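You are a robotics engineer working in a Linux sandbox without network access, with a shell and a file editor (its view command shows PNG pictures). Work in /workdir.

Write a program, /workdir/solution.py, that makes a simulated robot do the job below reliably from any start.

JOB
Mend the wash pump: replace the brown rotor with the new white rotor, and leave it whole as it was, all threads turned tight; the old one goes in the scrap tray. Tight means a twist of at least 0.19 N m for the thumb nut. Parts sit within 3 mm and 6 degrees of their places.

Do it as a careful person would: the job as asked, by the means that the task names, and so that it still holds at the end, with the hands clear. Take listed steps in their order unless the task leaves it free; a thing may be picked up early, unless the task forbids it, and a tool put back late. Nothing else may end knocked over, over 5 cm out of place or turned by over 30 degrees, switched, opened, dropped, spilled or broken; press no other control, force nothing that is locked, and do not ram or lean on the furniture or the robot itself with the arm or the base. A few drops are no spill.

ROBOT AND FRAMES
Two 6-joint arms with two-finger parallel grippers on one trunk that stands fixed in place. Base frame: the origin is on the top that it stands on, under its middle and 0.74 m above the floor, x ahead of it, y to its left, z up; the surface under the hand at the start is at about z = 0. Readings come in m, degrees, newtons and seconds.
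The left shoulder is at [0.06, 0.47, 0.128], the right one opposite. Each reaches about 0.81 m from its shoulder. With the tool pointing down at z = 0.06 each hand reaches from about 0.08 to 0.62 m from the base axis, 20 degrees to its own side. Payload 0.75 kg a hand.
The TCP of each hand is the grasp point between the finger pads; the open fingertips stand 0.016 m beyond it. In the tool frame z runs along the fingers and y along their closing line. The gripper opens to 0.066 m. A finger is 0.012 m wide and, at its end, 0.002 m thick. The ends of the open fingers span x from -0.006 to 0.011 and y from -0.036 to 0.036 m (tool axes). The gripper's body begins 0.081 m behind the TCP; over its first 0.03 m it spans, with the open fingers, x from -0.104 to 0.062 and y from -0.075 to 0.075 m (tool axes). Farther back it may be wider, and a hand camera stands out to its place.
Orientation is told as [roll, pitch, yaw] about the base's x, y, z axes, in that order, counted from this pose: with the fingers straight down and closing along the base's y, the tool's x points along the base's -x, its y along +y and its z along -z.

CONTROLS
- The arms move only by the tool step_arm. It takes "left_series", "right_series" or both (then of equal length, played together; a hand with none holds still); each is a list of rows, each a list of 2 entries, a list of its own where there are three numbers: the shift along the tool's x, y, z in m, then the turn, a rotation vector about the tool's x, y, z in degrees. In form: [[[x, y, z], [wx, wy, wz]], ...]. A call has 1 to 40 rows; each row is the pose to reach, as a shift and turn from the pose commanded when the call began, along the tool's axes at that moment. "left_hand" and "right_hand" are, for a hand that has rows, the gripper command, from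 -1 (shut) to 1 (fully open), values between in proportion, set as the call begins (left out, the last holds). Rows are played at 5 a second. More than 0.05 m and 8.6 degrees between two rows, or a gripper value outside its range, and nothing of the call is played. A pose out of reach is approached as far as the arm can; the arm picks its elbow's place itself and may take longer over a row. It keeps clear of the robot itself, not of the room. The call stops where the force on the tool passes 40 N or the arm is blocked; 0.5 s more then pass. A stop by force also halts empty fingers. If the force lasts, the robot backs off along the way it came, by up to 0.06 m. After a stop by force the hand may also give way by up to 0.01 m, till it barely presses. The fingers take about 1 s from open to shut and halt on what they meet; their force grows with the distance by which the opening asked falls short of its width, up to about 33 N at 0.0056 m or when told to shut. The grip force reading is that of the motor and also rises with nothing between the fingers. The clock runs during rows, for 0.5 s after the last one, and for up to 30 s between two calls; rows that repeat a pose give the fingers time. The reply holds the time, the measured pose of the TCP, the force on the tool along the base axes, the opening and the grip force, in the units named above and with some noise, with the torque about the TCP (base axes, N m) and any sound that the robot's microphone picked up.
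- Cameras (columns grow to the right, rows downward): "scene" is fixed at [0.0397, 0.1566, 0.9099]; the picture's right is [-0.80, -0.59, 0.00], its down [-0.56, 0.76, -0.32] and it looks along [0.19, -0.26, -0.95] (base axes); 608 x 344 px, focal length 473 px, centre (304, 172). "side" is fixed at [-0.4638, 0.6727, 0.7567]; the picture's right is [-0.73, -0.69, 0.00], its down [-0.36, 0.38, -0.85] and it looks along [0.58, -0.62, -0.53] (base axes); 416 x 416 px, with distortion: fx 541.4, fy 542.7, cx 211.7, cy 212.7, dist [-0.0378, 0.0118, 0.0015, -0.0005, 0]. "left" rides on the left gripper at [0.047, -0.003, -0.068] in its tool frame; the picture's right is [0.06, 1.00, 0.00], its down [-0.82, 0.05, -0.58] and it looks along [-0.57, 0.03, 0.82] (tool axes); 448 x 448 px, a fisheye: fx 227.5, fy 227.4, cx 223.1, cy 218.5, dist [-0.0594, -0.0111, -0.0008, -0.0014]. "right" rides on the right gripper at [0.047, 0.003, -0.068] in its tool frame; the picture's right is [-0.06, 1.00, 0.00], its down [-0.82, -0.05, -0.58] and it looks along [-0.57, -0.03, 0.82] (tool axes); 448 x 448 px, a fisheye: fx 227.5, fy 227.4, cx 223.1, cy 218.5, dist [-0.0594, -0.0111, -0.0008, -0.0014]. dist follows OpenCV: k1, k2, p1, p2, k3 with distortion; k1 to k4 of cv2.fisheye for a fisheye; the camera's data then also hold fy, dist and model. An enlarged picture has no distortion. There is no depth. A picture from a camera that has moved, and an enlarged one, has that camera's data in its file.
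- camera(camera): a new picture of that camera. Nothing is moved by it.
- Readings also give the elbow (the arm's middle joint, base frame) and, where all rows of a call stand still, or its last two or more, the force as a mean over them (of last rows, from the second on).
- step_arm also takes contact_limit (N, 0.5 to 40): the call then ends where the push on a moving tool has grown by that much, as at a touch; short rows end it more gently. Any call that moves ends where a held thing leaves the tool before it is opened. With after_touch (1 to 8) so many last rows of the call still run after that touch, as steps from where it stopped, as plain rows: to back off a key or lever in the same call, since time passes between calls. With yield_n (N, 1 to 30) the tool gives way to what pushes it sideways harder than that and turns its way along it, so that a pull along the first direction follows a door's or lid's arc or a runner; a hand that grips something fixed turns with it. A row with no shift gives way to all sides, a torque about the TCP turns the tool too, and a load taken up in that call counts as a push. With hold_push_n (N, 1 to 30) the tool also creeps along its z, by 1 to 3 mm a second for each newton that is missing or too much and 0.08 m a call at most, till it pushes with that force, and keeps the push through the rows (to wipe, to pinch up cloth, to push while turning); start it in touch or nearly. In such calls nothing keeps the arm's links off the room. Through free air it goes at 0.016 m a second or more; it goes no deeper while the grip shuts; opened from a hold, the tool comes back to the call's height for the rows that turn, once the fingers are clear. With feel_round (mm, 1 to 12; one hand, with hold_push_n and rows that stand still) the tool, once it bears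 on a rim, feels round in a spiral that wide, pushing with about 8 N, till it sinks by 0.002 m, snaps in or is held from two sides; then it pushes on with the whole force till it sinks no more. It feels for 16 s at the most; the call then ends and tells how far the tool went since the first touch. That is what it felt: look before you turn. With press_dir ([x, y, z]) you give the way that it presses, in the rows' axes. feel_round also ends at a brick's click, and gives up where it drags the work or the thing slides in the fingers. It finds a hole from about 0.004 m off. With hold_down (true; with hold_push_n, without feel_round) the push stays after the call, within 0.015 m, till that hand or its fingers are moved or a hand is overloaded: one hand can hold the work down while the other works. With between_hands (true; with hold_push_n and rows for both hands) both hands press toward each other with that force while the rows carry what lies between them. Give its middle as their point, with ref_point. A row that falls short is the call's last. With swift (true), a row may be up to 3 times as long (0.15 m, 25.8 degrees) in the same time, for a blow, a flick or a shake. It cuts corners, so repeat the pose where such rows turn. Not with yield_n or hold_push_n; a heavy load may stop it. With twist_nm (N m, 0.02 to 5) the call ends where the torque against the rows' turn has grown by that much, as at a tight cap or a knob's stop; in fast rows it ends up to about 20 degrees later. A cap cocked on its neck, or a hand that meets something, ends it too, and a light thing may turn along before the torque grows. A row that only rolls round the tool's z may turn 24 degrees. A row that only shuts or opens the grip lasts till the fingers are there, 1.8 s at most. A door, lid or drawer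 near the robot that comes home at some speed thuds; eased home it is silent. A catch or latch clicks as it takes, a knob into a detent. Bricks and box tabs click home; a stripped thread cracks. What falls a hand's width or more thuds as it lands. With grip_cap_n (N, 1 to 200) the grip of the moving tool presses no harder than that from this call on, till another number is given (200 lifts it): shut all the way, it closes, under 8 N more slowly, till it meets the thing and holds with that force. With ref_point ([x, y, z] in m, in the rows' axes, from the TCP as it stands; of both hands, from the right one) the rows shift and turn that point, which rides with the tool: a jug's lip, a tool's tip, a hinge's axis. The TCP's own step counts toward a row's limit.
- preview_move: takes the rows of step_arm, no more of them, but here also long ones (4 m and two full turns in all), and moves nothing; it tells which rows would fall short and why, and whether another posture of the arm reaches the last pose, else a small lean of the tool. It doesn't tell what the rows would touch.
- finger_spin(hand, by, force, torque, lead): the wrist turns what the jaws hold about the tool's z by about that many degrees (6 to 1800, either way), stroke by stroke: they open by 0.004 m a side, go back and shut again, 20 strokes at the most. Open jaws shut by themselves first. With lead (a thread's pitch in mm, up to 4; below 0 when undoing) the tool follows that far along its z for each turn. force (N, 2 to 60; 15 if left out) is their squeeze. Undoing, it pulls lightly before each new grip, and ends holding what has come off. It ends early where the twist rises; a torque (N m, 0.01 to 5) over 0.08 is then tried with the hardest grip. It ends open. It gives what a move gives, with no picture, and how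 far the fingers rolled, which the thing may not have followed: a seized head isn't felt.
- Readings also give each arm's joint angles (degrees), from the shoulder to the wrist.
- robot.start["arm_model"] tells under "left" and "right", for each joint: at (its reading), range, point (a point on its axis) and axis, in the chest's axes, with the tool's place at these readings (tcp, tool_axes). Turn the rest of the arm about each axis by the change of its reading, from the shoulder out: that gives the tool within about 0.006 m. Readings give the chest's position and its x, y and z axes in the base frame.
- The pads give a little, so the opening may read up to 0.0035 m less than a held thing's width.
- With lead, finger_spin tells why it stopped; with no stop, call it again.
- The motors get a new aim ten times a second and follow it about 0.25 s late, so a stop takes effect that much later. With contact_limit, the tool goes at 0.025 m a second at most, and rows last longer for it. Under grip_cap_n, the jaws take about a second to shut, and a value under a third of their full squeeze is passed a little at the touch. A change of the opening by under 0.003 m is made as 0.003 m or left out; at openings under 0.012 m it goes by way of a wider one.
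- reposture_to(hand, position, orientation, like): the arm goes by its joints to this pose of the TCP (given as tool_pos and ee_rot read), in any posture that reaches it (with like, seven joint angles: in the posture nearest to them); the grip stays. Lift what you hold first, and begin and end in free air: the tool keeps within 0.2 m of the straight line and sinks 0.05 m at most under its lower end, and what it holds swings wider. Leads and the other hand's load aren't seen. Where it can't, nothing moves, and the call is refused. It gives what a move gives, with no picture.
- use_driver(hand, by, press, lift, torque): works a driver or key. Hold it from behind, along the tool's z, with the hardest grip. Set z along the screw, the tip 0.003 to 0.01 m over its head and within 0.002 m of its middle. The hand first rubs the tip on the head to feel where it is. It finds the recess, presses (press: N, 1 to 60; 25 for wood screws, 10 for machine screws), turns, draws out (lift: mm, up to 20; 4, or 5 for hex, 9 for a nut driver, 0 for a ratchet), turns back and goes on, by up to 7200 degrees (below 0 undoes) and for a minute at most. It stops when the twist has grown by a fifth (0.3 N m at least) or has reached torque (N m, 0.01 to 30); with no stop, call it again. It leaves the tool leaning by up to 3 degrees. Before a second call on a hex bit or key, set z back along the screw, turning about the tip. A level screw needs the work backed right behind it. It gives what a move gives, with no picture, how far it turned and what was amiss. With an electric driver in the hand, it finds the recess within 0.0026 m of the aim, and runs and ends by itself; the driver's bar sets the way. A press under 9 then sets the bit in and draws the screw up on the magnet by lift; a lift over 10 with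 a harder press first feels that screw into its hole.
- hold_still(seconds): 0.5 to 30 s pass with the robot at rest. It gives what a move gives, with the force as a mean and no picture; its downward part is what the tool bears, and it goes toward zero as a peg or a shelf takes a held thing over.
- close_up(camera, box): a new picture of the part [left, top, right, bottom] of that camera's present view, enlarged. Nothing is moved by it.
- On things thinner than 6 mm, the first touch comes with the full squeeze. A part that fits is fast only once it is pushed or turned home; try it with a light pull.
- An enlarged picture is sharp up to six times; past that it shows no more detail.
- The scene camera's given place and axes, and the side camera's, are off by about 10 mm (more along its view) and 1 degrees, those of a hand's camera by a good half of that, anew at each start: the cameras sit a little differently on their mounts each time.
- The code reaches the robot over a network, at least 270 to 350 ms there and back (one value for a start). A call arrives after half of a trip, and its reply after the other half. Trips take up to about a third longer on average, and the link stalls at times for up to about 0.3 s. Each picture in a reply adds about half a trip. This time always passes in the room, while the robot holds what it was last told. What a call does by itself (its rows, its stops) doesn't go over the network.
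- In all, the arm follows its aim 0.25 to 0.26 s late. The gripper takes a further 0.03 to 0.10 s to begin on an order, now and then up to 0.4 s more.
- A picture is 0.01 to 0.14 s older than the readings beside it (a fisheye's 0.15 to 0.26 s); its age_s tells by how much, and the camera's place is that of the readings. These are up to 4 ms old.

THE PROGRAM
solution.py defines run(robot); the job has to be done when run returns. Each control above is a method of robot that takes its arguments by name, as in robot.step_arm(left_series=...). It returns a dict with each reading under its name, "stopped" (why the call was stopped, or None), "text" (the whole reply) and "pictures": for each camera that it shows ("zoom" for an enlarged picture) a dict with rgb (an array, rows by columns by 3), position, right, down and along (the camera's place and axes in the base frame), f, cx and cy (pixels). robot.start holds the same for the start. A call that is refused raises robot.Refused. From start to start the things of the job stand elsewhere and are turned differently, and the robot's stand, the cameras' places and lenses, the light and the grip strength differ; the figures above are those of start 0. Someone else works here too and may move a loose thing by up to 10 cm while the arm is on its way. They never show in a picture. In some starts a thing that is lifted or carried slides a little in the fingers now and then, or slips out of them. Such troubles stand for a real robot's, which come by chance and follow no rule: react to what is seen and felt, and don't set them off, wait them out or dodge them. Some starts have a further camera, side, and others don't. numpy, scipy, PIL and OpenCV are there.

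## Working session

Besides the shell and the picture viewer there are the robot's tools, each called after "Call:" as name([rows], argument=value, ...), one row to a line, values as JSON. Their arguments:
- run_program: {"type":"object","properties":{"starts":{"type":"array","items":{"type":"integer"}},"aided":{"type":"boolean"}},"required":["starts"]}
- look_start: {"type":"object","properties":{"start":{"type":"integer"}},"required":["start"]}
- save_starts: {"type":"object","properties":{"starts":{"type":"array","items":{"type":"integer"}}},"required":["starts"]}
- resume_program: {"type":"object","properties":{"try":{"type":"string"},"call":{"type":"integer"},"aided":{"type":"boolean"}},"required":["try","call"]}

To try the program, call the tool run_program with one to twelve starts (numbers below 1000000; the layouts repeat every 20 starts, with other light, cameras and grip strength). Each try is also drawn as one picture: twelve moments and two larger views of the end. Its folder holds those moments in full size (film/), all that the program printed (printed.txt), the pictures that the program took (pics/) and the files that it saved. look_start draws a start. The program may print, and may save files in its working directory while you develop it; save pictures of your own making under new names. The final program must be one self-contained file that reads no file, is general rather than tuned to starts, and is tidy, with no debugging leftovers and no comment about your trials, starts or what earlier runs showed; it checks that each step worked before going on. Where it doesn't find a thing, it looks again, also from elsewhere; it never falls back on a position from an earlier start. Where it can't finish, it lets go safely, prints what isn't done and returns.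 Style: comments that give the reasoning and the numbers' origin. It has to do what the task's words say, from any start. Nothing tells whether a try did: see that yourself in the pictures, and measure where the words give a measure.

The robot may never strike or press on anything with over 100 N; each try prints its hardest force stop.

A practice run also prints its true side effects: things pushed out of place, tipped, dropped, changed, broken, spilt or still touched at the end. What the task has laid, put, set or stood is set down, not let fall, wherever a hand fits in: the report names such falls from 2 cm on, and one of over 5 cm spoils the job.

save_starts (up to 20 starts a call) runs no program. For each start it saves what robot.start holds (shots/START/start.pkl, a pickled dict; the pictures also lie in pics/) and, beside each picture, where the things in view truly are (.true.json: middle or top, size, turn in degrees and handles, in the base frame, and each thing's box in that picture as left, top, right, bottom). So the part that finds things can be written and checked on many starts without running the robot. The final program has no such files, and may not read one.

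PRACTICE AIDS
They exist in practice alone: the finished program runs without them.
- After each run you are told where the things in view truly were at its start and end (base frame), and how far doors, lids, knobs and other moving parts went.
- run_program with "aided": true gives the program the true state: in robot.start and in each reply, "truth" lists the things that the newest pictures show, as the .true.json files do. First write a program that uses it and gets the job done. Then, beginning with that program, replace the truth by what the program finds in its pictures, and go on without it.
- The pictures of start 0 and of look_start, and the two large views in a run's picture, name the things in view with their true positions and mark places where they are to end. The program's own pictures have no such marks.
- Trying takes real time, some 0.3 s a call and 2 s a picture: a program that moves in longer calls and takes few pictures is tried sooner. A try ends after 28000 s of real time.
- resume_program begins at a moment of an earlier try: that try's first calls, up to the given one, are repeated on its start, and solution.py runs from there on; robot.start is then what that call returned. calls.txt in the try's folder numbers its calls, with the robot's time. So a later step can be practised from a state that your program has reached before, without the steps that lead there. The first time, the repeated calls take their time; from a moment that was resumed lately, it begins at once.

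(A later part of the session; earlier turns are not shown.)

```bash
cd /workdir && wc -l src/*.py && cat src/70_mend.py
```

```text
   89 src/10_geometry.py
  271 src/20_picture.py
  236 src/30_parts.py
  295 src/40_arm.py
  148 src/50_bench.py
  206 src/60_job.py
  428 src/70_mend.py
 1673 total


# ---------------------------------------------------------------------------
# The job.
# ---------------------------------------------------------------------------

STROKE = 300.0    # of the wrist's 340 degrees
PITCH = 1.0       # the studs are M6
NUT_DOWN = 90.0   # the height of a nut's foot on the housing
NUT_WAIST = 3.0   # on a stud the fingertips go this near a nut's foot: the pads are wider farther up
PAD_MIDDLE = 3.0  # how far the middle of the pads lies from the wrist's axis, along the tool's x
TIGHT = 0.3       # N m: the 0.19 asked for, and three times the noise of the reading


class Repair(Crew):

    def __init__(self, robot):
        super().__init__(robot)
        self.nuts = [Nut("first thumb nut"), Nut("second thumb nut")]
        self.housing, self.ring = Housing("housing"), Ring("diffuser ring")
        self.old_rotor, self.new_rotor = Rotor("brown rotor", "tan"), Rotor("white rotor", "white")
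        self.bench.things += self.nuts + [self.housing, self.ring, self.old_rotor, self.new_rotor]
        self.tray = None
        self.drag = []   # the wrist's torque readings after turning freely: its own friction
        for nut, stud in zip(self.nuts, STUDS):
            nut.stud = stud

    # --- finding parts ---

    def seat_of(self, part):
        return self.motor.pose @ pose((0, getattr(part, "stud", 0), part.seat))

    def on_pump(self, part):
        return np.abs(carry(inverse(self.plate.pose), part.middle)[:2]).max() < 70 and part.middle[2] > 45

    def arm_for(self, part, place):
        if part is self.new_rotor:
            return min((self.left, self.right), key=lambda arm: length(arm.shoulder - place))
        return self.right if part is self.old_rotor else self.left

    def recheck(self, arm, part):
        if self.on_pump(part):
            self.see_pump(arm)
        return self.sight(arm, part, [4, 4, 3, 1, 1, 4], depths=(0, -5, 5))

    def identify(self, arm, part, place):
        """Whether the patch of colour near a place is the part; if so its pose is noted."""
        self.look_at(arm, place, 160)
        wide = arm.picture()
        spots = [spot for spot in spots_like(wide, part) if length(spot - place) < 45]
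        if not spots:
            return False
        picture = arm.picture(box_about(spots[0], part.span + 18))
        guesses = [upright(spots[0] * (1, 1, 0), yaw) for yaw in (range(0, 360, 20) if part.symmetry == 360 else [0])]
        fits = [self.fit(arm, picture, part, guess, [8, 8, 4, 1, 1, 10], 50) for guess in guesses]
        fit = max(fits, key=lambda fit: fit.share)
        if fit.share < 0.55:
            return False
        part.pose = fit.pose
        self.bench.survey(wide, arm.tool)
        return True

    def find(self, part):
        """Look for a part where it was last seen, then all over the bench. Gives the arm that is over it."""
        if part.pose is not None:
            arm = self.use(self.arm_for(part, part.middle))
            self.look_at(arm, carry(part.pose, (0, 0, part.height)))
            if self.recheck(arm, part):
                if not self.on_pump(part):
                    self.survey(arm)
                return arm
            part.pose = None
        tried = []
        for picture in self.wide_pictures():
            spots = [spot for spot in spots_like(picture, part) if all(length(spot - old) > 20 for old in tried)]
            spots = [spot for spot in spots if not self.bench.hides(spot[None], picture.pose[:3, 3], [self.plate], 3)[0]]
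            for spot in [spot for spot in spots if length(self.arm_for(part, spot).shoulder - spot) < 680][:3]:
                arm = self.use(self.arm_for(part, spot))
                tried.append(spot)
                if self.identify(arm, part, spot):
                    return arm
        raise Trouble(f"the {part.name} is nowhere to be seen")

    # --- picking up and setting down ---

    def opening(self, part):
        return min(66.0, 2 * part.radius + 11)

    def poses_for(self, arm, part, goal, hold, exact, wound=0.0):
        """The tool's poses that bring a part to a goal; unless exact, at any spin of the part."""
        if exact:
            return [goal @ hold]
        natural = arm.outward(goal[:3, 3]) + wound - arm.wound(goal @ hold)
        return [goal @ upright((0, 0, 0), natural + spin) @ hold for spin in SPINS]

    def plan_hold(self, arm, part, goal):
        """How to take a part so that the hand has room both where it is and where it has to go."""
        best, most = None, -ROOM
        width, lift = self.opening(part), part.entry + 35
        natural = arm.outward(part.middle) - yaw_of(part.pose)
        spins = [0, 180, 30, -30, 150, -150, 90, -90] if part is self.housing else [natural + spin for spin in SPINS]
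        for lean in LEANS:
            for spin in spins:
                hold = part.hold(lean, spin)
                room = self.choose(arm, [part.level @ hold], width, [part], lift)[1]
                if goal is not None and room > most:
                    room = min(room, self.choose(arm, self.poses_for(arm, part, goal, hold, part.symmetry), width, [part], lift)[1])
                if room > most + 0.5:
                    best, most = part.level @ hold, room
                if most >= ROOM:
                    return best
        if best is None:
            raise Trouble(f"there is no room to take the {part.name}")
        return best

    def straddle(self, arm, part, tool):
        """Bring the open fingers round a part, with a last look on the way in case it has been moved."""
        over = raised(tool, part.height - part.waist + 16)
        arm.fingers(self.opening(part))
        self.travel(arm, over)
        arm.settle(over, 2.5, 4)
        before = part.middle
        if not self.recheck(arm, part):
            raise Trouble(f"the {part.name} is no longer where it was")
        tool = shifted(tool, part.middle - before)
        arm.glide(tool)
        arm.settle(tool)

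    def grasp(self, arm, part):
        arm.fingers(0)
        if abs(arm.width - 2 * part.radius + 0.8) > 2.5:
            raise Trouble(f"the fingers have not closed on the {part.name}")
        arm.held, part.grip = part, inverse(arm.tool) @ part.pose

    def lift(self, arm, part):
        """Draw a part straight up till it is free of its guides, and see how it sits in the fingers."""
        start = arm.tool
        for height in (12, part.entry + 22) if self.on_pump(part) else (25,):
            arm.glide(raised(start, height))
            if arm.tool[2, 3] < start[2, 3] + height - 9:
                arm.glide(start)
                self.release(arm, part)
                raise Trouble(f"the {part.name} does not come free")
        self.feel(arm)

    def feel(self, arm):
        """Measure how the held part sits in the fingers, where it may have slid."""
        part = arm.held
        if not self.sight(arm, part, [2, 2, 4, 3, 3, 2], 40, (0, 6, 12)):
            return False
        part.grip = inverse(arm.tool) @ part.pose
        return True

    def release(self, arm, part):
        arm.held = None
        arm.fingers(self.opening(part))
        arm.glide(raised(arm.tool, part.height - part.waist + 18), 30)

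    def set_down(self, arm, tool):
        """Lower the held part to where the tool's pose puts it on a flat top, and let go."""
        part = arm.held
        goal = tool @ part.grip
        self.travel(arm, raised(tool, 35))
        self.feel(arm)
        tool = goal @ inverse(part.grip)
        arm.move(raised(tool, 14), speed=60)
        arm.settle(raised(tool, 10), 3, 2.5)
        arm.glide(raised(tool, -4), 12)
        if part.pose[2, 3] > goal[2, 3] + 7:
            raise Trouble(f"something is in the way under the {part.name}")
        self.release(arm, part)

    def parking(self, arm):
        """The middle of where parts are put down: between the pump and this arm's shoulder."""
        pump = self.plate.pose[:3, 3]
        return pump + 170 * unit((arm.shoulder + (150, 0, 0) - pump) * (1, 1, 0))

    def park(self, arm):
        """Stand the held part on bare bench."""
        part = arm.held
        for place in self.bench.free_places(part, self.parking(arm))[:60]:
            goal = upright(place, yaw_of(part.pose))
            tools = self.poses_for(arm, part, goal, inverse(part.grip), False)
            tools = [goal @ inverse(part.grip)] + ([] if part.symmetry else tools[:5])
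            tool, room = self.choose(arm, tools, self.opening(part), lift=60)
            if tool is not None and room >= min(ROOM, carry(tool, (0, 0, TIP))[2] - 2):
                return self.set_down(arm, tool)
        raise Trouble(f"there is no free place for the {part.name}")

    def seat(self, arm, wound=0.0):
        """Lower the held part into the pump, with the wrist wound as asked where the part's spin is free."""
        part = arm.held
        options = self.poses_for(arm, part, self.seat_of(part), inverse(part.grip), part.symmetry, wound)
        tool, room = self.choose(arm, options, self.opening(part), lift=part.entry + 35)
        if room < -ROOM:
            raise Trouble(f"the {part.name} cannot be put in as it is held")
        spin = yaw_of(inverse(self.seat_of(part)) @ tool @ part.grip)
        self.travel(arm, raised(tool, part.entry + 32))
        for attempt in range(6):
            arm.settle(raised(tool, part.entry + 32), 3, 4)
            if not self.feel(arm):
                raise Trouble(f"the {part.name} sits badly in the fingers")
            self.see_pump(arm)
            goal = self.seat_of(part) @ upright((0, 0, 0), spin)
            tool = goal @ inverse(part.grip)
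            arm.glide(raised(tool, part.entry + 5))
            arm.settle(raised(tool, part.entry + 3), 0.35, 1.5, part.grip[:3, 3])
            for height, allowed in ((part.entry - 8.5, 4.0), (-2.5, 4.5))[:1 if part.entry < 10 else 2]:
                arm.glide(raised(tool, height), 10)
                arm.shake_to(raised(tool, height))
                self.feel(arm)
                note("down", part.name, gap(part.pose, goal))
                if part.pose[2, 3] > goal[2, 3] + height + allowed:
                    break
            else:
                return
            arm.glide(raised(tool, part.entry + 32))
        raise Trouble(f"the {part.name} does not go in")

    def scrap(self, arm):
        """Stand the held part in the middle of the tray."""
        part = arm.held
        for picture in self.wide_pictures():
            self.tray = find_tray(picture)
            if self.tray is not None:
                break
        else:
            raise Trouble("the scrap tray is nowhere to be seen")
        self.use(arm)
        tool, room = self.choose(arm, self.poses_for(arm, part, upright(self.tray), inverse(part.grip), False), lift=60)
        self.set_down(arm, tool)

    # --- the nuts ---

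    def at_nut(self, nut, yaw):
        return pointing_down(nut.pose[:3, 3] + (NUT_WAIST + TIP) * UP, yaw)

    def straddle_nut(self, arm, nut, way):
        """Bring the open fingers round a nut on its stud, ready for a stroke: way is 1 to undo, -1 to do up."""
        self.straddle(arm, nut, self.at_nut(nut, arm.outward(nut.middle) - way * STROKE / 2))

    def stroke(self, arm, nut, way, pace, **options):
        """Turn the nut as far as the wrist goes and look how high it is. Tells whether a twist ended the stroke."""
        by = arm.outward(nut.middle) + way * STROKE / 2 - arm.wound(arm.tool)
        by = way * np.clip(way * by, 1, 36 * pace)
        stopped = arm.roll(by, pace, 0, PITCH * by / 360, **options)
        if abs(arm.width - 2 * nut.radius + 0.8) > 2.5 or not self.sight(arm, nut, [1, 1, 2, 0.3, 0.3, 1], 0):
            raise Trouble(f"the fingers have lost the {nut.name}")
        if way < 0 and not stopped:
            self.drag.append(arm.reading("torque")[2])
        note("stroke", way, pace, bool(stopped), nut.pose[2, 3], carry(inverse(arm.tool), nut.middle), arm.reading("torque")[2])
        return stopped

    def swing_back(self, arm, nut, way):
        """Let go and turn back for the next stroke; the joints' friction lets the hand creep, so centre it anew."""
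        arm.held = None
        yaw = arm.outward(nut.middle) - way * STROKE / 2
        arm.roll(yaw - arm.wound(arm.tool), 23, self.opening(nut))
        miss = gap(self.at_nut(nut, yaw), arm.tool)
        if length(miss[:2]) > 1.5 or abs(miss[2]) > 2.5:
            arm.settle(self.at_nut(nut, yaw), 1.0, 2.2)

    def unscrew(self, arm, nut):
        """Turn a nut up till it is off its thread, with a stroke to spare, and keep hold of it."""
        self.straddle_nut(arm, nut, 1)
        spare = 0
        for _ in range(14):
            self.stroke(arm, nut, 1, 10 if nut.pose[2, 3] < NUT_DOWN + 0.8 else 23)
            spare += nut.pose[2, 3] > nut.seat - 0.8
            if spare > 2:
                return self.grasp(arm, nut)
            self.swing_back(arm, nut, 1)
        raise Trouble(f"the {nut.name} does not come undone")

    def tighten(self, arm, nut):
        """The last few degrees. Tells whether the twist, less the wrist's friction, has reached TIGHT.

        A nut that stands fast rolls out of the fingers unless it lies in the middle of the pads.
        """
        arm.fingers(self.opening(nut))
        yaw = max(arm.wound(arm.tool), arm.outward(nut.middle) - STROKE / 2 + 90)
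        arm.settle(self.at_nut(nut, yaw) @ pose((-PAD_MIDDLE, 0, 0)))
        arm.fingers(0)
        if arm.roll(-45, 3, twist_nm=0.7 * TIGHT):
            for _ in range(8):
                arm.roll(-3, 1.5)   # the twist grows by 0.012 N m a degree
                nut.twist = arm.reading("torque")[2] - np.median(self.drag or [0.1])
                note("twist", nut.twist, arm.wound(arm.tool) - yaw, arm.width, carry(inverse(arm.tool), nut.middle))
                if nut.twist >= TIGHT:
                    return True
        return False

    def screw_down(self, arm, nut):
        """Turn a nut down its stud, slowly near the end, where a late stop would tear the fingers off it."""
        for _ in range(18):
            low = nut.pose[2, 3] < NUT_DOWN + 1.8
            if self.stroke(arm, nut, -1, 8 if low else 23, twist_nm=0.07 if low else 0.15) and low:
                arm.held = None
                if self.tighten(arm, nut):
                    return self.release(arm, nut)
            self.swing_back(arm, nut, -1)
        raise Trouble(f"the {nut.name} does not come tight")

    # --- the steps ---

    def back_off(self, arm):
        """After trouble: forget a part that is gone, and get the hand up into free air."""
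        if arm.held and arm.width < 2 * arm.held.radius - 8:
            arm.held.pose, arm.held = None, None
        if not arm.held:
            arm.fingers(min(66, max(arm.width + 11, 36)))
        if arm.tool[2, 3] < 170:
            arm.glide(raised(arm.tool, 40), 30)

    def persist(self, attempt):
        """Repeat an attempt till it tells that its aim is reached, or till one trouble keeps coming back."""
        troubles = []
        for _ in range(12):
            try:
                if attempt():
                    return
            except Trouble as trouble:
                troubles.append(str(trouble))
                if troubles.count(str(trouble)) > 2:
                    raise
                print(f"{trouble}; trying again")
                if self.working:
                    self.back_off(self.working)
        raise Trouble("twelve attempts have failed")

    def take(self, arm, part, goal=None):
        if isinstance(part, Nut) and self.on_pump(part):
            self.unscrew(arm, part)
        else:
            self.straddle(arm, part, self.plan_hold(arm, part, goal))
            self.grasp(arm, part)
        self.lift(arm, part)

    def move_part(self, part, done, put, goal=None):
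        """One attempt to bring a part somewhere. Tells whether it was there already."""
        if not self.working.held:
            arm = self.find(part)
            if done(part):
                return True
            self.take(arm, part, goal)
        put(self.working)
        return False

    def take_off(self, part):
        return self.move_part(part, lambda part: not self.on_pump(part), self.park)

    def throw_away(self, part):
        return self.move_part(part, lambda part: self.tray is not None and length((part.middle - self.tray)[:2]) < 45, self.scrap)

    def seated(self, part):
        off = six_of(inverse(self.seat_of(part)) @ part.pose)
        note("check", part.name, off)
        return length(off[:2]) < 2 and off[2] < 2.5 and tilt_of(part.pose) < 3

    def put_in(self, part):
        def put(arm):
            self.seat(arm)
            self.release(arm, part)

        return self.move_part(part, self.seated, put, self.seat_of(part))

    def screw_on(self, nut):
        arm = self.working
        if not arm.held:
            arm = self.find(nut)
            if self.seated(nut):
                self.straddle_nut(arm, nut, -1)
            else:
                self.take(arm, nut, self.seat_of(nut))
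        if arm.held:
            self.seat(arm, STROKE / 2)
        self.screw_down(arm, nut)
        return True

    def check_tight(self, nut):
        """The second nut draws the housing down further, which can slacken the first."""
        arm = self.find(nut)
        self.straddle(arm, nut, self.at_nut(nut, arm.outward(nut.middle)) @ pose((-PAD_MIDDLE, 0, 0)))
        tight = self.tighten(arm, nut)
        self.release(arm, nut)
        return tight

    def prepare(self):
        self.set_up()
        for part in (self.housing, self.ring, self.old_rotor):
            part.pose = self.seat_of(part)
        for nut in self.nuts:
            nut.pose = raised(self.seat_of(nut), NUT_DOWN - nut.seat)
        return True

    def find_room(self):
        arm = self.use(self.left)
        self.look_at(arm, self.parking(arm), 330, 0)
        self.see_plate(arm)
        return self.survey(arm)

    def leave(self):
        self.travel(self.working, self.rest_pose(self.working))
        return True

    def steps(self):
        """The job in the leaflet's order: what is to be done, and an attempt at it."""
        return ([("find the pump", self.prepare), ("find the white rotor", partial(self.find, self.new_rotor)),
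                 ("find bare bench for the parts", self.find_room)]
                + [(f"take off the {part.name}", partial(self.take_off, part)) for part in self.nuts + [self.housing, self.ring]]
                + [("put the brown rotor in the scrap tray", partial(self.throw_away, self.old_rotor))]
                + [(f"put in the {part.name}", partial(self.put_in, part)) for part in (self.new_rotor, self.ring, self.housing)]
                + [(f"screw on the {nut.name}", partial(self.screw_on, nut)) for nut in self.nuts]
                + [(f"check that the {nut.name} is tight", partial(self.check_tight, nut)) for nut in self.nuts[:1]]
                + [("take the hands away", self.leave)])


def run(robot):
    repair = Repair(robot)
    steps = repair.steps()
    try:
        while steps:
            repair.persist(steps[0][1])
            steps.pop(0)
    except (Trouble, robot.Refused) as trouble:
        print(f"Stopped, since {trouble}. Not done: {', '.join(name for name, _ in steps)}.")
    else:
        print("The pump is mended; twist on the nuts: " + " and ".join(f"{nut.twist:.2f} N m" for nut in repair.nuts))
```

```bash
cd /workdir && cat src/60_job.py
```

```text
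# ---------------------------------------------------------------------------
# Looking and moving about.
# ---------------------------------------------------------------------------

SPINS = [0] + [sign * spin for spin in range(15, 181, 15) for sign in (1, -1)][:-1]
LEANS = (0, 12, 24, -12, 35, -24)
ROOM = 4.0   # the gap that is enough for a careful move; a quick one keeps four times that


def raised(tool, by):
    return shifted(tool, by * UP)


def box_about(place, half):
    return np.asarray(place) + half * np.array([[x, y, 0] for x in (-1, 1) for y in (-1, 1)])


class Crew:
    """Both arms and what they know of the bench. One arm works while the other waits at its side."""

    def __init__(self, robot):
        self.link = Link(robot)
        self.left, self.right = Arm(self.link, "left"), Arm(self.link, "right")
        self.plate, self.motor = Plate("plate"), Motor("motor")
        self.mast = Thing("mast", np.eye(4))
        self.mast.solids = [(0, 0, 0, 0, 52, 0, 60), (0, 0, 0, 0, 22, 60, 900)]
        self.leaflet = Leaflet("leaflet")
        self.bench = Bench([self.plate, self.motor, self.mast, self.leaflet])
        self.working = None

    # --- moving ---

    def room(self, arm, tool, width=None, ignore=(), loaded=True):
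        load = carry(arm.held.grip, arm.held.skin()) if arm.held and loaded else None
        return self.bench.room(arm, tool, width or arm.width, [arm.held, *ignore], load)

    def choose(self, arm, tools, width=None, ignore=(), lift=0.0, enough=ROOM):
        """The first of some poses that is in reach and has room, or else the roomiest; and its room."""
        best, most = None, -np.inf
        for tool in tools:
            room = self.room(arm, tool, width, ignore, loaded=False)
            if room > most + 0.5 and arm.reaches(tool) and (not lift or arm.reaches(raised(tool, lift))):
                best, most = tool, room
                if room >= enough:
                    break
        return best, most

    def travel(self, arm, target):
        """Go up, across and down, no higher than needed. Round the mast the way leads nearer the shoulder."""
        def above(tool, height, nearer):
            tool = raised(tool, max(0.0, height - tool[2, 3]))
            inward = unit((arm.shoulder - tool[:3, 3]) * (1, 1, 0))
            for step in range(nearer, 300, 20):
                if arm.reaches(shifted(tool, step * inward)):
                    return shifted(tool, step * inward)
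            return tool

        def tightest(start, end):
            count = 2 + int(max(length(gap(end, start)[:3]) / 12, abs(arm.wound(end) - arm.wound(start)) / 8))
            return min(self.room(arm, arm.between(start, end, share)) for share in np.linspace(0, 1, count))

        start, best, most = arm.tool, None, -np.inf
        wanted = min(4 * ROOM, max(ROOM, min(self.room(arm, raised(tool, 60)) for tool in (start, target)) - 2))
        floor = max(start[2, 3], target[2, 3])
        for nearer, height in [(nearer, floor + extra) for nearer in (0, 60, 140) for extra in (0, 25, 50, 80, 120, 170)]:
            route = [above(start, height, 0), above(start, height, nearer), above(target, height, nearer), above(target, height, 0)]
            room = min(tightest(*leg) for leg in zip(route, route[1:]))
            if room > most + 1:
                best, most = route, room
            if room >= wanted:
                break
        if most < -ROOM:
            raise Trouble(f"the {arm.side} arm has no clear way")
        route = [start] + best + [target]
        arm.move(*[end for before, end in zip(route, route[1:]) if length(gap(end, before)) > 2 or end is target])

    def rest_pose(self, arm):
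        return pointing_down((arm.shoulder[0] + 240, arm.shoulder[1], 240))

    def use(self, arm):
        if self.working not in (None, arm):
            self.travel(self.working, self.rest_pose(self.working))
        self.working = arm
        if not arm.learnt:
            self.calibrate(arm)
        return arm

    def look_at(self, arm, place, height=150.0, aside=35.0, spin=0):
        """Bring the camera over a place: a little short of it, so that the sides of things show too."""
        def tools():
            for lean in LEANS:
                for offset in SPINS[:13] if lean else SPINS:
                    ahead = turn([0, 0, arm.outward(place) + spin + offset])
                    axes = ahead @ turn([0, -lean, 0]) @ FINGERS_DOWN
                    eye = place + ahead @ turn([0, -lean, 0]) @ (-aside, 0, height)
                    yield pose(eye - axes @ arm.mount()[:3, 3], axes)

        tool, room = self.choose(arm, tools(), enough=4 * ROOM)
        if room < 0:
            raise Trouble(f"the {arm.side} hand cannot get over a place to look at it")
        if not arm.held:
            arm.fingers(66)
        self.travel(arm, tool)

    # --- looking ---

    def fit(self, arm, picture, thing, guess, slack, reach=0, depths=(0,)):
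        """Fit a thing's outline, less what the fingers and the other things hide of it."""
        def outline(view):
            eye = inverse(view)[:3, 3]
            rows = thing.outline(eye)
            rows = rows[~behind_fingers(carry(arm.mount() @ view, np.vstack([eye, rows[:, :3]])), arm.width)]
            in_room = carry(guess, np.vstack([eye, rows[:, :3]]))
            return rows[~self.bench.hides(in_room[1:], in_room[0], ignore, 0.5)]

        ignore = [thing, self.plate] + [self.motor] * isinstance(thing, Stud)
        fit = best_fit(picture, outline, inverse(picture.pose) @ guess, slack, reach, depths, thing.rough)
        fit.pose = picture.pose @ thing.refined(picture, fit.view)
        return fit

    def sight(self, arm, thing, slack, reach=25, depths=(0,), least=0.5):
        """Look closely at a thing where it should be, and note where it is. Tells whether it is there."""
        picture = arm.picture(carry(thing.pose, thing.skin(5)))
        fit = self.fit(arm, picture, thing, thing.pose, slack, reach, depths)
        if fit.share < least or fit.count < 15:
            return False
        thing.pose = fit.pose
        return True

    def see_plate(self, arm, guess=None):
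        """Correct the arm's idea of its pose by the plate. Tells whether the plate was seen well."""
        guess = self.plate.pose if guess is None else guess
        picture = arm.picture(carry(guess, box_about((0, 0, 8), 78)))
        fit = self.fit(arm, picture, self.plate, guess, [15, 15, 15, 4, 4, 4], 60, (0, -10, 10, -20, 20))
        if fit.share < 0.6 or fit.count < 50:
            return False
        arm.learn(picture, self.plate, fit)
        return True

    def see_pump(self, arm):
        self.see_plate(arm)
        self.sight(arm, self.motor, [0.7, 0.7, 0.1, 0.05, 0.05, 0.8], 0)

    def survey(self, arm):
        picture = arm.picture()
        self.bench.survey(picture, arm.tool)
        return picture

    def scene_picture(self):
        data = self.link.call("camera", camera="scene")["pictures"]["scene"]
        picture = Picture(data, bench_grey(data["rgb"]))
        if self.leaflet.pose is None:
            self.leaflet.pose = find_leaflet(picture)
        return picture

    def wide_pictures(self):
        """Ever more views of the bench: the working hand's, the fixed camera's, then both hands' from on high."""
        if self.working:
            yield self.survey(self.working)
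            self.travel(self.working, self.rest_pose(self.working))
        yield self.scene_picture()
        for x, y in ((250, 200), (250, -200), (280, 20), (80, 230), (80, -230)):
            arm = self.left if y > 0 else self.right
            if self.plate.pose is not None:
                self.use(arm)
            elif self.working:
                self.travel(self.working, self.rest_pose(self.working))
            self.working = arm
            self.look_at(arm, np.array([x, y, 0.0]), 330, 0)
            yield self.survey(arm)

    def set_up(self):
        """Move the arms out of the fixed camera's view and find the pump, which fixes the frame."""
        for arm in (self.left, self.right):
            arm.fingers(66)
            arm.move(shifted(self.rest_pose(arm), max(0.0, arm.tool[2, 3] - 240) * UP), self.rest_pose(arm))
        for picture in self.wide_pictures():
            self.plate.pose = self.motor.pose = find_pump(picture)
            if self.plate.pose is not None:
                return
        raise Trouble("the pump is nowhere to be seen")

    def calibrate(self, arm):
        """Find where the camera sits on the hand, then learn the arm's errors from views of the plate."""
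        for turned in (0, 60, -60, 120):
            self.travel(arm, self.rest_pose(arm) @ upright((0, 0, 0), turned))
            picture = arm.picture(carry(arm.tool, [(x, y, TIP - 5) for x in (-15, 20) for y in (-50, 50)]))
            fit = best_fit(picture, lambda view: finger_outline(arm.width), inverse(arm.told_mount),
                           [8, 8, 8, 0.5, 0.5, 0.5], 60, (0, -8, 8, -16, 16))
            if fit.share > 0.75:
                arm.finger_mount = inverse(fit.view)
                break
        else:
            raise Trouble(f"the {arm.side} camera does not show the fingers")
        views = 0
        for height, aside, spin in ((290, 40, 0), (230, 110, 0), (240, 10, 70), (240, 10, -70), (300, 80, 40), (200, 40, 0)):
            if views < 4:
                self.look_at(arm, self.plate.pose[:3, 3], height, aside, spin)
                views += self.see_plate(arm, None if arm.learnt else find_pump(arm.picture()))
                if arm.learnt:
                    self.survey(arm)
        if views < 2:
            raise Trouble(f"the {arm.side} camera does not show the pump's plate")
        self.mast.pose = pose(np.mean([each.errors[8:11] for each in (self.left, self.right) if each.learnt], axis=0))
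```

```bash
cd /workdir && cat src/40_arm.py && cat src/50_bench.py
```

```text
# ---------------------------------------------------------------------------
# The arms.
# ---------------------------------------------------------------------------

class Trouble(Exception):
    """A step has not worked."""


class Link:
    """The robot's calls, with the newest readings kept."""

    def __init__(self, robot):
        self.robot, self.readings = robot, robot.start

    def call(self, name, **arguments):
        reply = getattr(self.robot, name)(**arguments)
        if "left_tool_pos" in reply:
            self.readings = reply
        return reply


class Chain:
    """The arm as its motors report it. The third of the seven joints is a dummy."""

    JOINTS = [0, 1, 3, 4, 5, 6]

    def __init__(self, start, side):
        model, chest = start["arm_model"][side], 1000 * np.array(start["chest position"])
        self.at = np.array(model["at"])[self.JOINTS]
        self.range = np.array(model["range"])[self.JOINTS]
        self.points = 1000 * np.array(model["point"])[self.JOINTS] + chest
        self.axes = unit(np.array(model["axis"])[self.JOINTS])
        self.home = pose(1000 * np.array(model["tcp"]) + chest, turn(turn_vector(np.array(model["tool_axes"]).T)))

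    def solve(self, angles):
        """The tool's pose, and its shift and turn per degree of each joint."""
        link, points, axes = np.eye(4), [], []
        for point, axis, angle in zip(self.points, self.axes, angles - self.at):
            points.append(carry(link, point))
            axes.append(link[:3, :3] @ axis)
            spin = turn(axis * angle)
            link = link @ pose(point - spin @ point, spin)
        tool = link @ self.home
        return tool, np.vstack([np.radians(np.cross(axes, tool[:3, 3] - np.array(points))).T, np.array(axes).T])

    def angles_for(self, target, angles, tool_at=None):
        """Joint angles near the given ones that bring the tool to target, and the miss that is left."""
        for _ in range(30):
            tool, slopes = self.solve(angles)
            miss = gap(target, tool_at(angles) if tool_at else tool)
            if length(miss) < 0.003:
                break
            step = np.linalg.solve(slopes.T @ slopes + 0.002 * np.eye(6), slopes.T @ miss)
            angles = np.clip(angles + step * min(1, 25 / np.abs(step).max()), *self.range.T)
        return angles, length(miss)


# How far each joint's command can change before friction lets it move (degrees).
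DEAD_BAND = np.array([0.45, 0.8, -0.85, 0.25, 0.35, 0.4])
# A shake that dies away from twice the dead band leaves each joint in its middle.
WIGGLE = np.linspace(2.0, 0.55, 22) * (-1) ** np.arange(22)

# What is not known of an arm at first, one standard deviation: six joint offsets,
# the sag at shoulder and elbow, where it stands, how its camera sits about the
# fingertips, and a last trim that holds only near the newest picture.
DOUBTS = np.array([2.5, 0.6, 0.6, 3, 2, 2.5, 0.4, 0.3, 25, 25, 1.5,
                   0.3, 0.3, 0.4, 0.4, 0.4, 0.15, 0.5, 0.5, 0.5, 0.12, 0.12, 0.12])
TRIM = slice(17, 23)


class Arm:
    """One arm. Its poses are true ones, in the frame that the pump's plate fixes.

    The motors' readings are off by millimetres and degrees, but smoothly so. A
    Kalman filter learns the errors from each picture of the plate, and between
    pictures the corrected readings are good to a few tenths of a millimetre.
    """

    def __init__(self, link, side):
        self.link, self.side = link, side
        self.chain = Chain(link.robot.start, side)
        first = link.robot.start["pictures"][side]
        self.grey = bench_grey(first["rgb"])
        self.lens = Picture(first, self.grey)
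        self.told_mount = inverse(self.reported()) @ self.lens.told
        self.finger_mount = self.told_mount
        self.errors, self.covariance = np.zeros(len(DOUBTS)), np.diag(DOUBTS ** 2)
        self.aim = self.reported()   # the commanded pose, from which rows are counted
        self.droop = np.zeros(6)     # what to add to the joints' command so that they arrive
        self.held = None
        self.learnt = False

    # --- readings ---

    def reading(self, name):
        return self.link.readings[f"{self.side}_{name}"]

    def reported(self):
        axes = Rotation.from_euler("xyz", self.reading("ee_rot"), degrees=True).as_matrix()
        return pose(1000 * np.array(self.reading("tool_pos")), axes @ FINGERS_DOWN)

    def angles(self, reported=None):
        rounded = np.array(self.reading("joint angles"))[Chain.JOINTS]
        return self.chain.angles_for(self.reported() if reported is None else reported, rounded)[0]

    @property
    def width(self):
        return 1000 * self.reading("width")

    @property
    def tool(self):
        return self.tool_at(self.angles())

    @property
    def shoulder(self):
        return self.chain.points[1] + self.errors[8:11]

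    # --- the true arm ---

    def tool_at(self, angles, errors=None):
        errors = self.errors if errors is None else errors
        levers = self.chain.solve(angles)[1][2, 1:3] / 6   # about 1 at the usual reach
        tool = self.chain.solve(angles + errors[:6] + np.r_[0, errors[6:8] * levers, 0, 0, 0])[0]
        return bridged(shifted(tool, errors[8:11]), errors[TRIM])

    def mount(self, errors=None):
        """The camera's pose in the tool's frame."""
        errors = self.errors if errors is None else errors
        return pose((0, 0, TIP)) @ nudge(errors[11:17]) @ pose((0, 0, -TIP)) @ self.finger_mount

    def outward(self, place):
        """The bearing of a place from the shoulder: at that yaw the wrist is in the middle of its range."""
        return np.degrees(np.arctan2(place[1] - self.shoulder[1], place[0] - self.shoulder[0]))

    def wound(self, tool):
        """A tool's yaw, counted so that it never jumps within the wrist's range."""
        middle = self.outward(tool[:3, 3])
        return (yaw_of(swing(tool[:3, 2], -UP) @ tool[:3, :3]) - middle + 180) % 360 - 180 + middle

    def angles_for(self, target):
        """Joint angles for a true pose."""
        swung = self.outward(target[:3, 3]) - self.outward(self.chain.home[:3, 3])
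        seed = self.chain.at.copy()
        seed[0] += swung / self.chain.axes[0, 2]
        seed[5] += (self.wound(target) - yaw_of(self.chain.home) - swung) / np.sign(self.chain.axes[5, 2])
        angles, miss = self.chain.angles_for(target, seed, self.tool_at)
        if miss > 0.1:
            raise Trouble(f"a place is out of the {self.side} arm's reach")
        return angles

    def reaches(self, target):
        """Whether a pose can be taken with the elbow well bent and every joint off its stops."""
        wrist = length(carry(target, (0, 0, -105)) - self.shoulder)
        if not 170 < wrist < 588 or abs(self.wound(target) - self.outward(target[:3, 3])) > 158:
            return False
        try:
            angles = self.angles_for(target)
        except Trouble:
            return False
        return np.abs(angles[:, None] - self.chain.range).min() > 6

    def learn(self, picture, plate, fit):
        """Update the errors from a fit of the plate, whose pose is known."""
        self.errors[TRIM] = 0
        self.covariance[TRIM, :] = self.covariance[:, TRIM] = 0
        self.covariance[TRIM, TRIM] = np.diag(DOUBTS[TRIM] ** 2)

        def miss(errors):
            camera = self.tool_at(picture.angles, errors) @ self.mount(errors)
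            return six_of(inverse(fit.view) @ inverse(camera) @ plate.pose)

        noise = 2 * fit.covariance + np.diag([0.05, 0.05, 0.1, 0.03, 0.03, 0.03]) ** 2
        errors = self.errors
        for _ in range(3):
            now = miss(errors)
            slopes = np.stack([(miss(errors + 0.01 * e) - now) / 0.01 for e in np.eye(len(errors))], 1)
            gain = self.covariance @ slopes.T @ np.linalg.inv(slopes @ self.covariance @ slopes.T + noise)
            errors = self.errors - gain @ (now + slopes @ (self.errors - errors))
        self.errors, self.covariance = errors, self.covariance - gain @ slopes @ self.covariance
        self.learnt = True

    # --- the hand's camera ---

    def picture(self, points=None):
        """The whole fisheye view, or an enlargement that just holds the points."""
        if points is None:
            data = self.link.call("camera", camera=self.side)["pictures"][self.side]
            self.grey = bench_grey(data["rgb"])
        else:
            box = self.box_for(carry(inverse(self.tool @ self.mount()), points))
            data = self.link.call("close_up", camera=self.side, box=box)["pictures"]["zoom"]
        picture = Picture(data, self.grey)
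        picture.angles = self.angles(picture.told @ inverse(self.told_mount))
        picture.pose = self.tool_at(picture.angles) @ self.mount()
        return picture

    def box_for(self, points):
        """The fisheye box whose undistorted enlargement spans points in the camera's frame."""
        flat = np.clip(points[:, :2] / np.maximum(points[:, 2:], 1), -1.45, 1.45)
        middle, half = (flat.max(0) + flat.min(0)) / 2, max(np.ptp(flat, axis=0).max() / 2, 0.16)
        wanted = np.clip([middle - half, middle + half], -1.45, 1.45)
        box = self.lens.pixels(np.c_[wanted, [1, 1]])
        for _ in range(15):
            rim = np.stack(np.meshgrid(*np.linspace(*box, 5).T), -1).reshape(-1, 2)
            rays = self.lens.rays(rim)
            flat = rays[:, :2] / rays[:, 2:]
            spanned = np.array([flat.min(0), flat.max(0)])
            box += 0.5 * self.lens.focal * (np.arctan(wanted) - np.arctan(spanned))
        box[1] = np.maximum(box[1], box[0] + 20)
        return [int(v) for v in np.clip(np.rint(box), 0, self.lens.size).ravel()]

    # --- moves ---

    def send(self, rows, **options):
        """Play rows of shift and turn, 5 a second. Tells why the call was stopped, if it was."""
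        series = [[(row[:3] / 1000).tolist(), row[3:].tolist()] for row in rows]
        stopped = self.link.call("step_arm", **{f"{self.side}_series": series}, **options)["stopped"]
        self.aim = self.reported() if stopped else self.aim @ nudge(rows[-1])
        if self.held:
            self.held.pose = self.tool @ self.held.grip
        return stopped

    def play(self, commands, **options):
        stopped = self.send([six_of(inverse(self.aim) @ command) for command in commands], **options)
        if stopped:
            raise Trouble(f"the {self.side} arm was stopped: {stopped}")
        if self.held and self.width < 2 * self.held.radius - 8:
            raise Trouble(f"the {self.held.name} has slipped out of the fingers")

    def between(self, start, end, share):
        """A pose on the straight way; yaw and lean are blended apart, so that the wrist stays in its range."""
        leans = np.array([turn_vector(swing(-UP, tool[:3, 2])) for tool in (start, end)])
        weights = np.array([1 - share, share])
        level = pointing_down(weights @ [start[:3, 3], end[:3, 3]], weights @ [self.wound(start), self.wound(end)])
        return bridged(level, np.r_[0, 0, 0, weights @ leans])

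    def move(self, *targets, speed=130.0, spin=38.0):
        """Go through true poses in straight lines, to within the friction's few millimetres."""
        commands, last = [], self.aim
        for target in targets:
            end = self.chain.solve(self.angles_for(target) + self.droop)[0]
            step = gap(self.between(last, end, 0.1), last)
            count = int(np.ceil(50 * max(length(step[:3]) / speed, length(step[3:]) / spin) + 0.01))
            commands += [self.between(last, end, share) for share in np.arange(1, count + 1) / count] + [end]
            last = end
        for first in range(0, len(commands), 20):   # 20 rows turn by less than half a turn
            self.play(commands[first:first + 20])

    def shake_to(self, target, strength=1.0):
        """Go to a near pose with a dying shake, which undoes the joints' friction."""
        angles = self.angles_for(target)
        start = self.chain.angles_for(self.aim, self.angles())[0]
        end = angles + self.droop
        shares = np.minimum(1, np.arange(1, len(WIGGLE) + 2) / 8)
        commands = [self.chain.solve(start + share * (end - start) + strength * shake * DEAD_BAND)[0]
                    for share, shake in zip(shares, np.r_[WIGGLE, 0])]
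        self.play(commands)
        return angles - self.angles()

    def glide(self, target, speed=20.0):
        """A short straight move with the friction made up for: good to about a millimetre sideways."""
        angles = self.angles_for(target)
        start, end = self.chain.angles_for(self.aim, self.angles())[0], angles + self.droop
        way = length(self.chain.solve(end)[0][:3, 3] - self.aim[:3, 3])
        count = int(np.clip(2 * np.ceil(2.5 * way / speed), 4, 38))
        lead = 0.45 * np.abs(DEAD_BAND) * np.clip((end - start) / 0.15, -1, 1)
        path = [start + (end - start) * (k + 1) / count + lead + 0.7 * (-1) ** k * DEAD_BAND for k in range(count)]
        self.play([self.chain.solve(joints)[0] for joints in path + [end]])

    def settle(self, target, within=0.8, height=2.0, point=(0, 0, TIP), tries=7):
        """Bring a point of the tool to its place in free air; tells the sideways miss."""
        if length(gap(target, self.tool)) > 15:
            self.move(target)
        for attempt in range(tries):
            self.droop += (0.7 if attempt == 0 else 0.45) * self.shake_to(target)
            miss = carry(target, point) - carry(self.tool, point)
            if length(miss[:2]) < within * (1 + 0.1 * attempt) and abs(miss[2]) < height * (1 + 0.1 * attempt):
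                break
        return length(miss[:2])

    def jaws(self, width):
        """The argument that sets the opening; 0 shuts the fingers on what they meet, with about 33 N."""
        return {f"{self.side}_hand": float(np.clip(width / 33 - 1, -1, 1))}

    def fingers(self, width):
        if width == 0 or abs(width - self.width) > 3:
            self.send(np.zeros((6, 6)), **self.jaws(width))

    def roll(self, by, pace, width=None, rise=0.0, **options):
        """Turn the wrist alone, counterclockwise from above, by pace degrees a row; first set the fingers if asked."""
        shares = np.linspace(0, 1, int(np.ceil(abs(by) / pace)) + 1)[1:]
        if width is not None:
            shares, options = np.r_[np.zeros(4), shares], {**options, **self.jaws(width)}
        return self.send([share * np.array([0, 0, -rise, 0, 0, -by]) for share in shares], **options)


# ---------------------------------------------------------------------------
# What stands where on the bench.
# ---------------------------------------------------------------------------

CELL = 4.0
CORNER = np.array([-200.0, -560.0])
GRID = np.dstack([*np.meshgrid(CORNER[0] + CELL * np.arange(230), CORNER[1] + CELL * np.arange(281), indexing="ij"),
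                  np.zeros((230, 281))])


def disc(radius):
    size = int(np.ceil(radius / CELL))
    return (np.hypot(*np.mgrid[-size:size + 1, -size:size + 1]) <= radius / CELL).astype(np.uint8)


def mean_within(image, radius):
    return cv2.filter2D(image, -1, disc(radius) / np.float32(disc(radius).sum()))


def plan_of(picture, tint, height):
    """Where a colour lies, as a plan of the bench, for things at that height."""
    values, seen = picture.read(picture.tint(tint), GRID + height * UP)
    return values * seen


def find_pump(picture):
    """The plate's pose from its colours alone: the red coil with the long yellow label beside it."""
    marks = [("yellow", [(-67, y, 8) for y in np.arange(-46, 47, 4.0)], 1),
             ("yellow", [(-67, y, 8) for y in (-66, -60, 60, 66)] + [(-86, y, 0) for y in (-40, -20, 0, 20, 40)], -1),
             ("red", [(x, y, 42) for x in (-48, -42, -36) for y in (-18, -9, 0, 9, 18)], 1),
             ("red", [(x, y, 42) for x in (-58, -42) for y in (-27, 27)] + [(-62, 0, 42)], -1)]
    places = GRID[mean_within(plan_of(picture, "red", 42), 12) > 0.35] * (1, 1, 0)
    tints = {name: picture.tint(name) for name in ("yellow", "red")}
    yaws = np.arange(-180, 180, 3.0)
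    if not len(places):
        return None
    places = places[np.argsort(np.hypot(places[:, 0] - 250, places[:, 1]))[:1500]]
    scores = np.ones((len(yaws), len(places)))
    for row, yaw in zip(scores, yaws):
        for name, points, sign in marks:
            values, seen = picture.read(tints[name], places[:, None] + (np.array(points) + (42, 0, 0)) @ turn([0, 0, yaw]).T)
            row *= (values * seen).mean(1) if sign > 0 else 1 - (values * seen).mean(1)
    if scores.max() < 0.25:
        return None
    first = np.unravel_index(np.argmax(scores), scores.shape)
    turned = (yaws - yaws[first[0]] + 180) % 360 - 180
    good = (scores > 0.85 * scores.max()) & (np.abs(turned)[:, None] < 15) & (np.linalg.norm(places - places[first[1]], axis=1) < 15)
    rows, columns = np.nonzero(good)
    return upright(places[columns].mean(0), yaws[first[0]] + turned[rows].mean()) @ pose((42, 0, 0))


def find_tray(picture):
    """The middle of the tray's floor: the tray is the one large yellow thing, 150 x 110 mm."""
    yellow = cv2.morphologyEx((plan_of(picture, "yellow", 25) > 0.5).astype(np.uint8), cv2.MORPH_CLOSE, disc(10))
    for contour in cv2.findContours(yellow, cv2.RETR_EXTERNAL, cv2.CHAIN_APPROX_SIMPLE)[0]:
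        (column, row), sides, _ = cv2.minAreaRect(contour)
        if np.abs(CELL * (np.sort(sides) + 1) - (110, 150)).max() < 25 and cv2.contourArea(contour) > 0.6 * np.prod(sides):
            return np.r_[CORNER + CELL * np.array([row, column]), 4.0]
    return None


def find_leaflet(picture):
    """The leaflet's pose, from the bright paper along its foot and its sides. It faces the robot."""
    slope = np.array([np.sin(np.radians(27)), 0, np.cos(np.radians(27))])
    rim = np.array([(0, y, 0) for y in np.arange(-200, 201, 20)]
                   + [up * slope + (0, y, 0) for up in np.arange(15, 200, 30) for y in (-210, 210)])
    inward = np.array([slope if point[2] == 0 else (0, -np.sign(point[1]), 0) for point in rim])
    light = np.log(cv2.GaussianBlur(picture.mixes[..., LIGHT], (0, 0), 1.0) + 0.05)
    places = GRID[115:205, 80:222].reshape(-1, 3)
    best, most = None, 0.3
    for yaw in np.arange(-30, 30.1, 1.5):
        (paper, seen), (bench, _) = (picture.read(light, places[:, None] + (rim + step * inward) @ turn([0, 0, yaw]).T)
                                     for step in (6, -6))
        scores = np.where(seen, np.clip((paper - bench) / 0.2, -1, 1), 0).mean(1)
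        if scores.max() > most:
            best, most = upright(places[np.argmax(scores)], yaw), scores.max()
    return best


def spots_like(picture, part):
    """Places where a patch of a part's colour and size has bare bench round most of it, best first."""
    height, radius = 0.75 * part.height, part.solids[0][4]
    plan = plan_of(picture, part.tint, height)
    inner = mean_within(cv2.morphologyEx(plan, cv2.MORPH_CLOSE, disc(radius / 2)), 0.8 * radius)
    ring = np.rint(circle((0, 0, 0), (part.span + 14) / CELL, 1, count=12)[:, :2]).astype(int)
    bench = mean_within(plan_of(picture, "grey", height) * (1 - plan), 5)
    scores = cv2.GaussianBlur(inner * np.mean([np.roll(bench, step, (0, 1)) for step in ring], 0), (0, 0), 1.0)
    peaks = (scores == cv2.dilate(scores, disc(2 * radius))) & (scores > 0.2) & (inner > 0.5)
    return (GRID[peaks] + height * UP)[np.argsort(-scores[peaks])]


class Bench:
    """The things whose shapes are known, and a map of whatever else is in the way."""

    def __init__(self, things):
        self.things = things
        self.bare, self.clutter = np.zeros((2, *GRID.shape[:2]), bool)
        self.heights = np.zeros(GRID.shape[:2])

    def known(self, ignore=()):
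        return [thing for thing in self.things if thing.pose is not None and thing not in ignore]

    def hides(self, points, eye, ignore=(), margin=1.0):
        covered = np.zeros(len(points), bool)
        for thing in self.known(ignore):
            local = carry(inverse(thing.pose), np.vstack([eye, points]))
            solids = [(*spine, radius + margin, low, high) for *spine, radius, low, high in thing.solids]
            covered |= hidden(local[1:], local[0], solids)
        return covered

    def survey(self, picture, tool):
        """Map the part of a wide picture that lies clear of the fingers."""
        eye = picture.pose[:3, 3]
        slope = np.abs(cv2.GaussianBlur(picture.mixes[..., LIGHT], (0, 0), 0.8) - cv2.GaussianBlur(picture.mixes[..., LIGHT], (0, 0), 2.5))
        plain, seen = picture.read(picture.tint("grey") * (slope < 0.06), GRID)
        rays = (GRID - eye) @ tool[:3, :3]
        seen &= (rays[..., 0] > -0.43 * rays[..., 2]) & (np.linalg.norm(GRID - eye, axis=-1) < 1.6 * eye[2])
        shown = ~self.hides(GRID[seen], eye, margin=5)
        self.bare[seen], self.clutter[seen] = shown & (plain[seen] > 0.5), shown & (plain[seen] <= 0.5)
        # The tray and the block, the only other things about, are 30 mm high.
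        self.heights = 30.0 * cv2.morphologyEx(self.clutter.astype(np.uint8), cv2.MORPH_OPEN, np.ones((2, 2), np.uint8))

    def room(self, arm, tool, width, ignore=(), load=None):
        """The least gap between a hand, with the points of its load, and everything else."""
        local = hand_points(width)
        points, pads = carry(tool, local), np.where(local[:, 2] < -55, 8.0, 0.0)
        wrist = carry(tool, (0, 0, -170))
        forearm = np.linspace(wrist, np.r_[arm.shoulder[:2], wrist[2]], 40)[:24]
        points, pads = np.vstack([points, forearm]), np.r_[pads, np.full(len(forearm), 55.0)]
        if load is not None:
            points, pads = np.vstack([points, carry(tool, load)]), np.r_[pads, np.zeros(len(load))]
        cells = np.clip(np.rint((points[:, :2] - CORNER) / CELL).astype(int), 0, np.array(GRID.shape[:2]) - 1)
        gaps = points[:, 2] - self.heights[cells[:, 0], cells[:, 1]]
        for thing in self.known(ignore):
            near = np.linalg.norm(points[:, :2] - thing.pose[:2, 3], axis=1) < thing.span + 80
            if near.any():
                gaps[near] = np.minimum(gaps[near], distances(carry(inverse(thing.pose), points[near]), thing.solids))
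        return (gaps - pads).min()

    def free_places(self, part, near):
        """Places of bare bench with room for a part and the fingers, the nearest first."""
        taken = cv2.morphologyEx((~self.bare).astype(np.uint8), cv2.MORPH_OPEN, np.ones((2, 2), np.uint8))
        places = GRID[::4, ::4][CELL * cv2.distanceTransform(1 - taken, cv2.DIST_L2, 3)[::4, ::4] > part.span + 15]
        for thing in self.known([part]):
            places = places[distances(carry(inverse(thing.pose), places + 5 * UP), thing.solids) > part.span + 35]
        return places[np.argsort(np.linalg.norm(places[:, :2] - near[:2], axis=1))]
```

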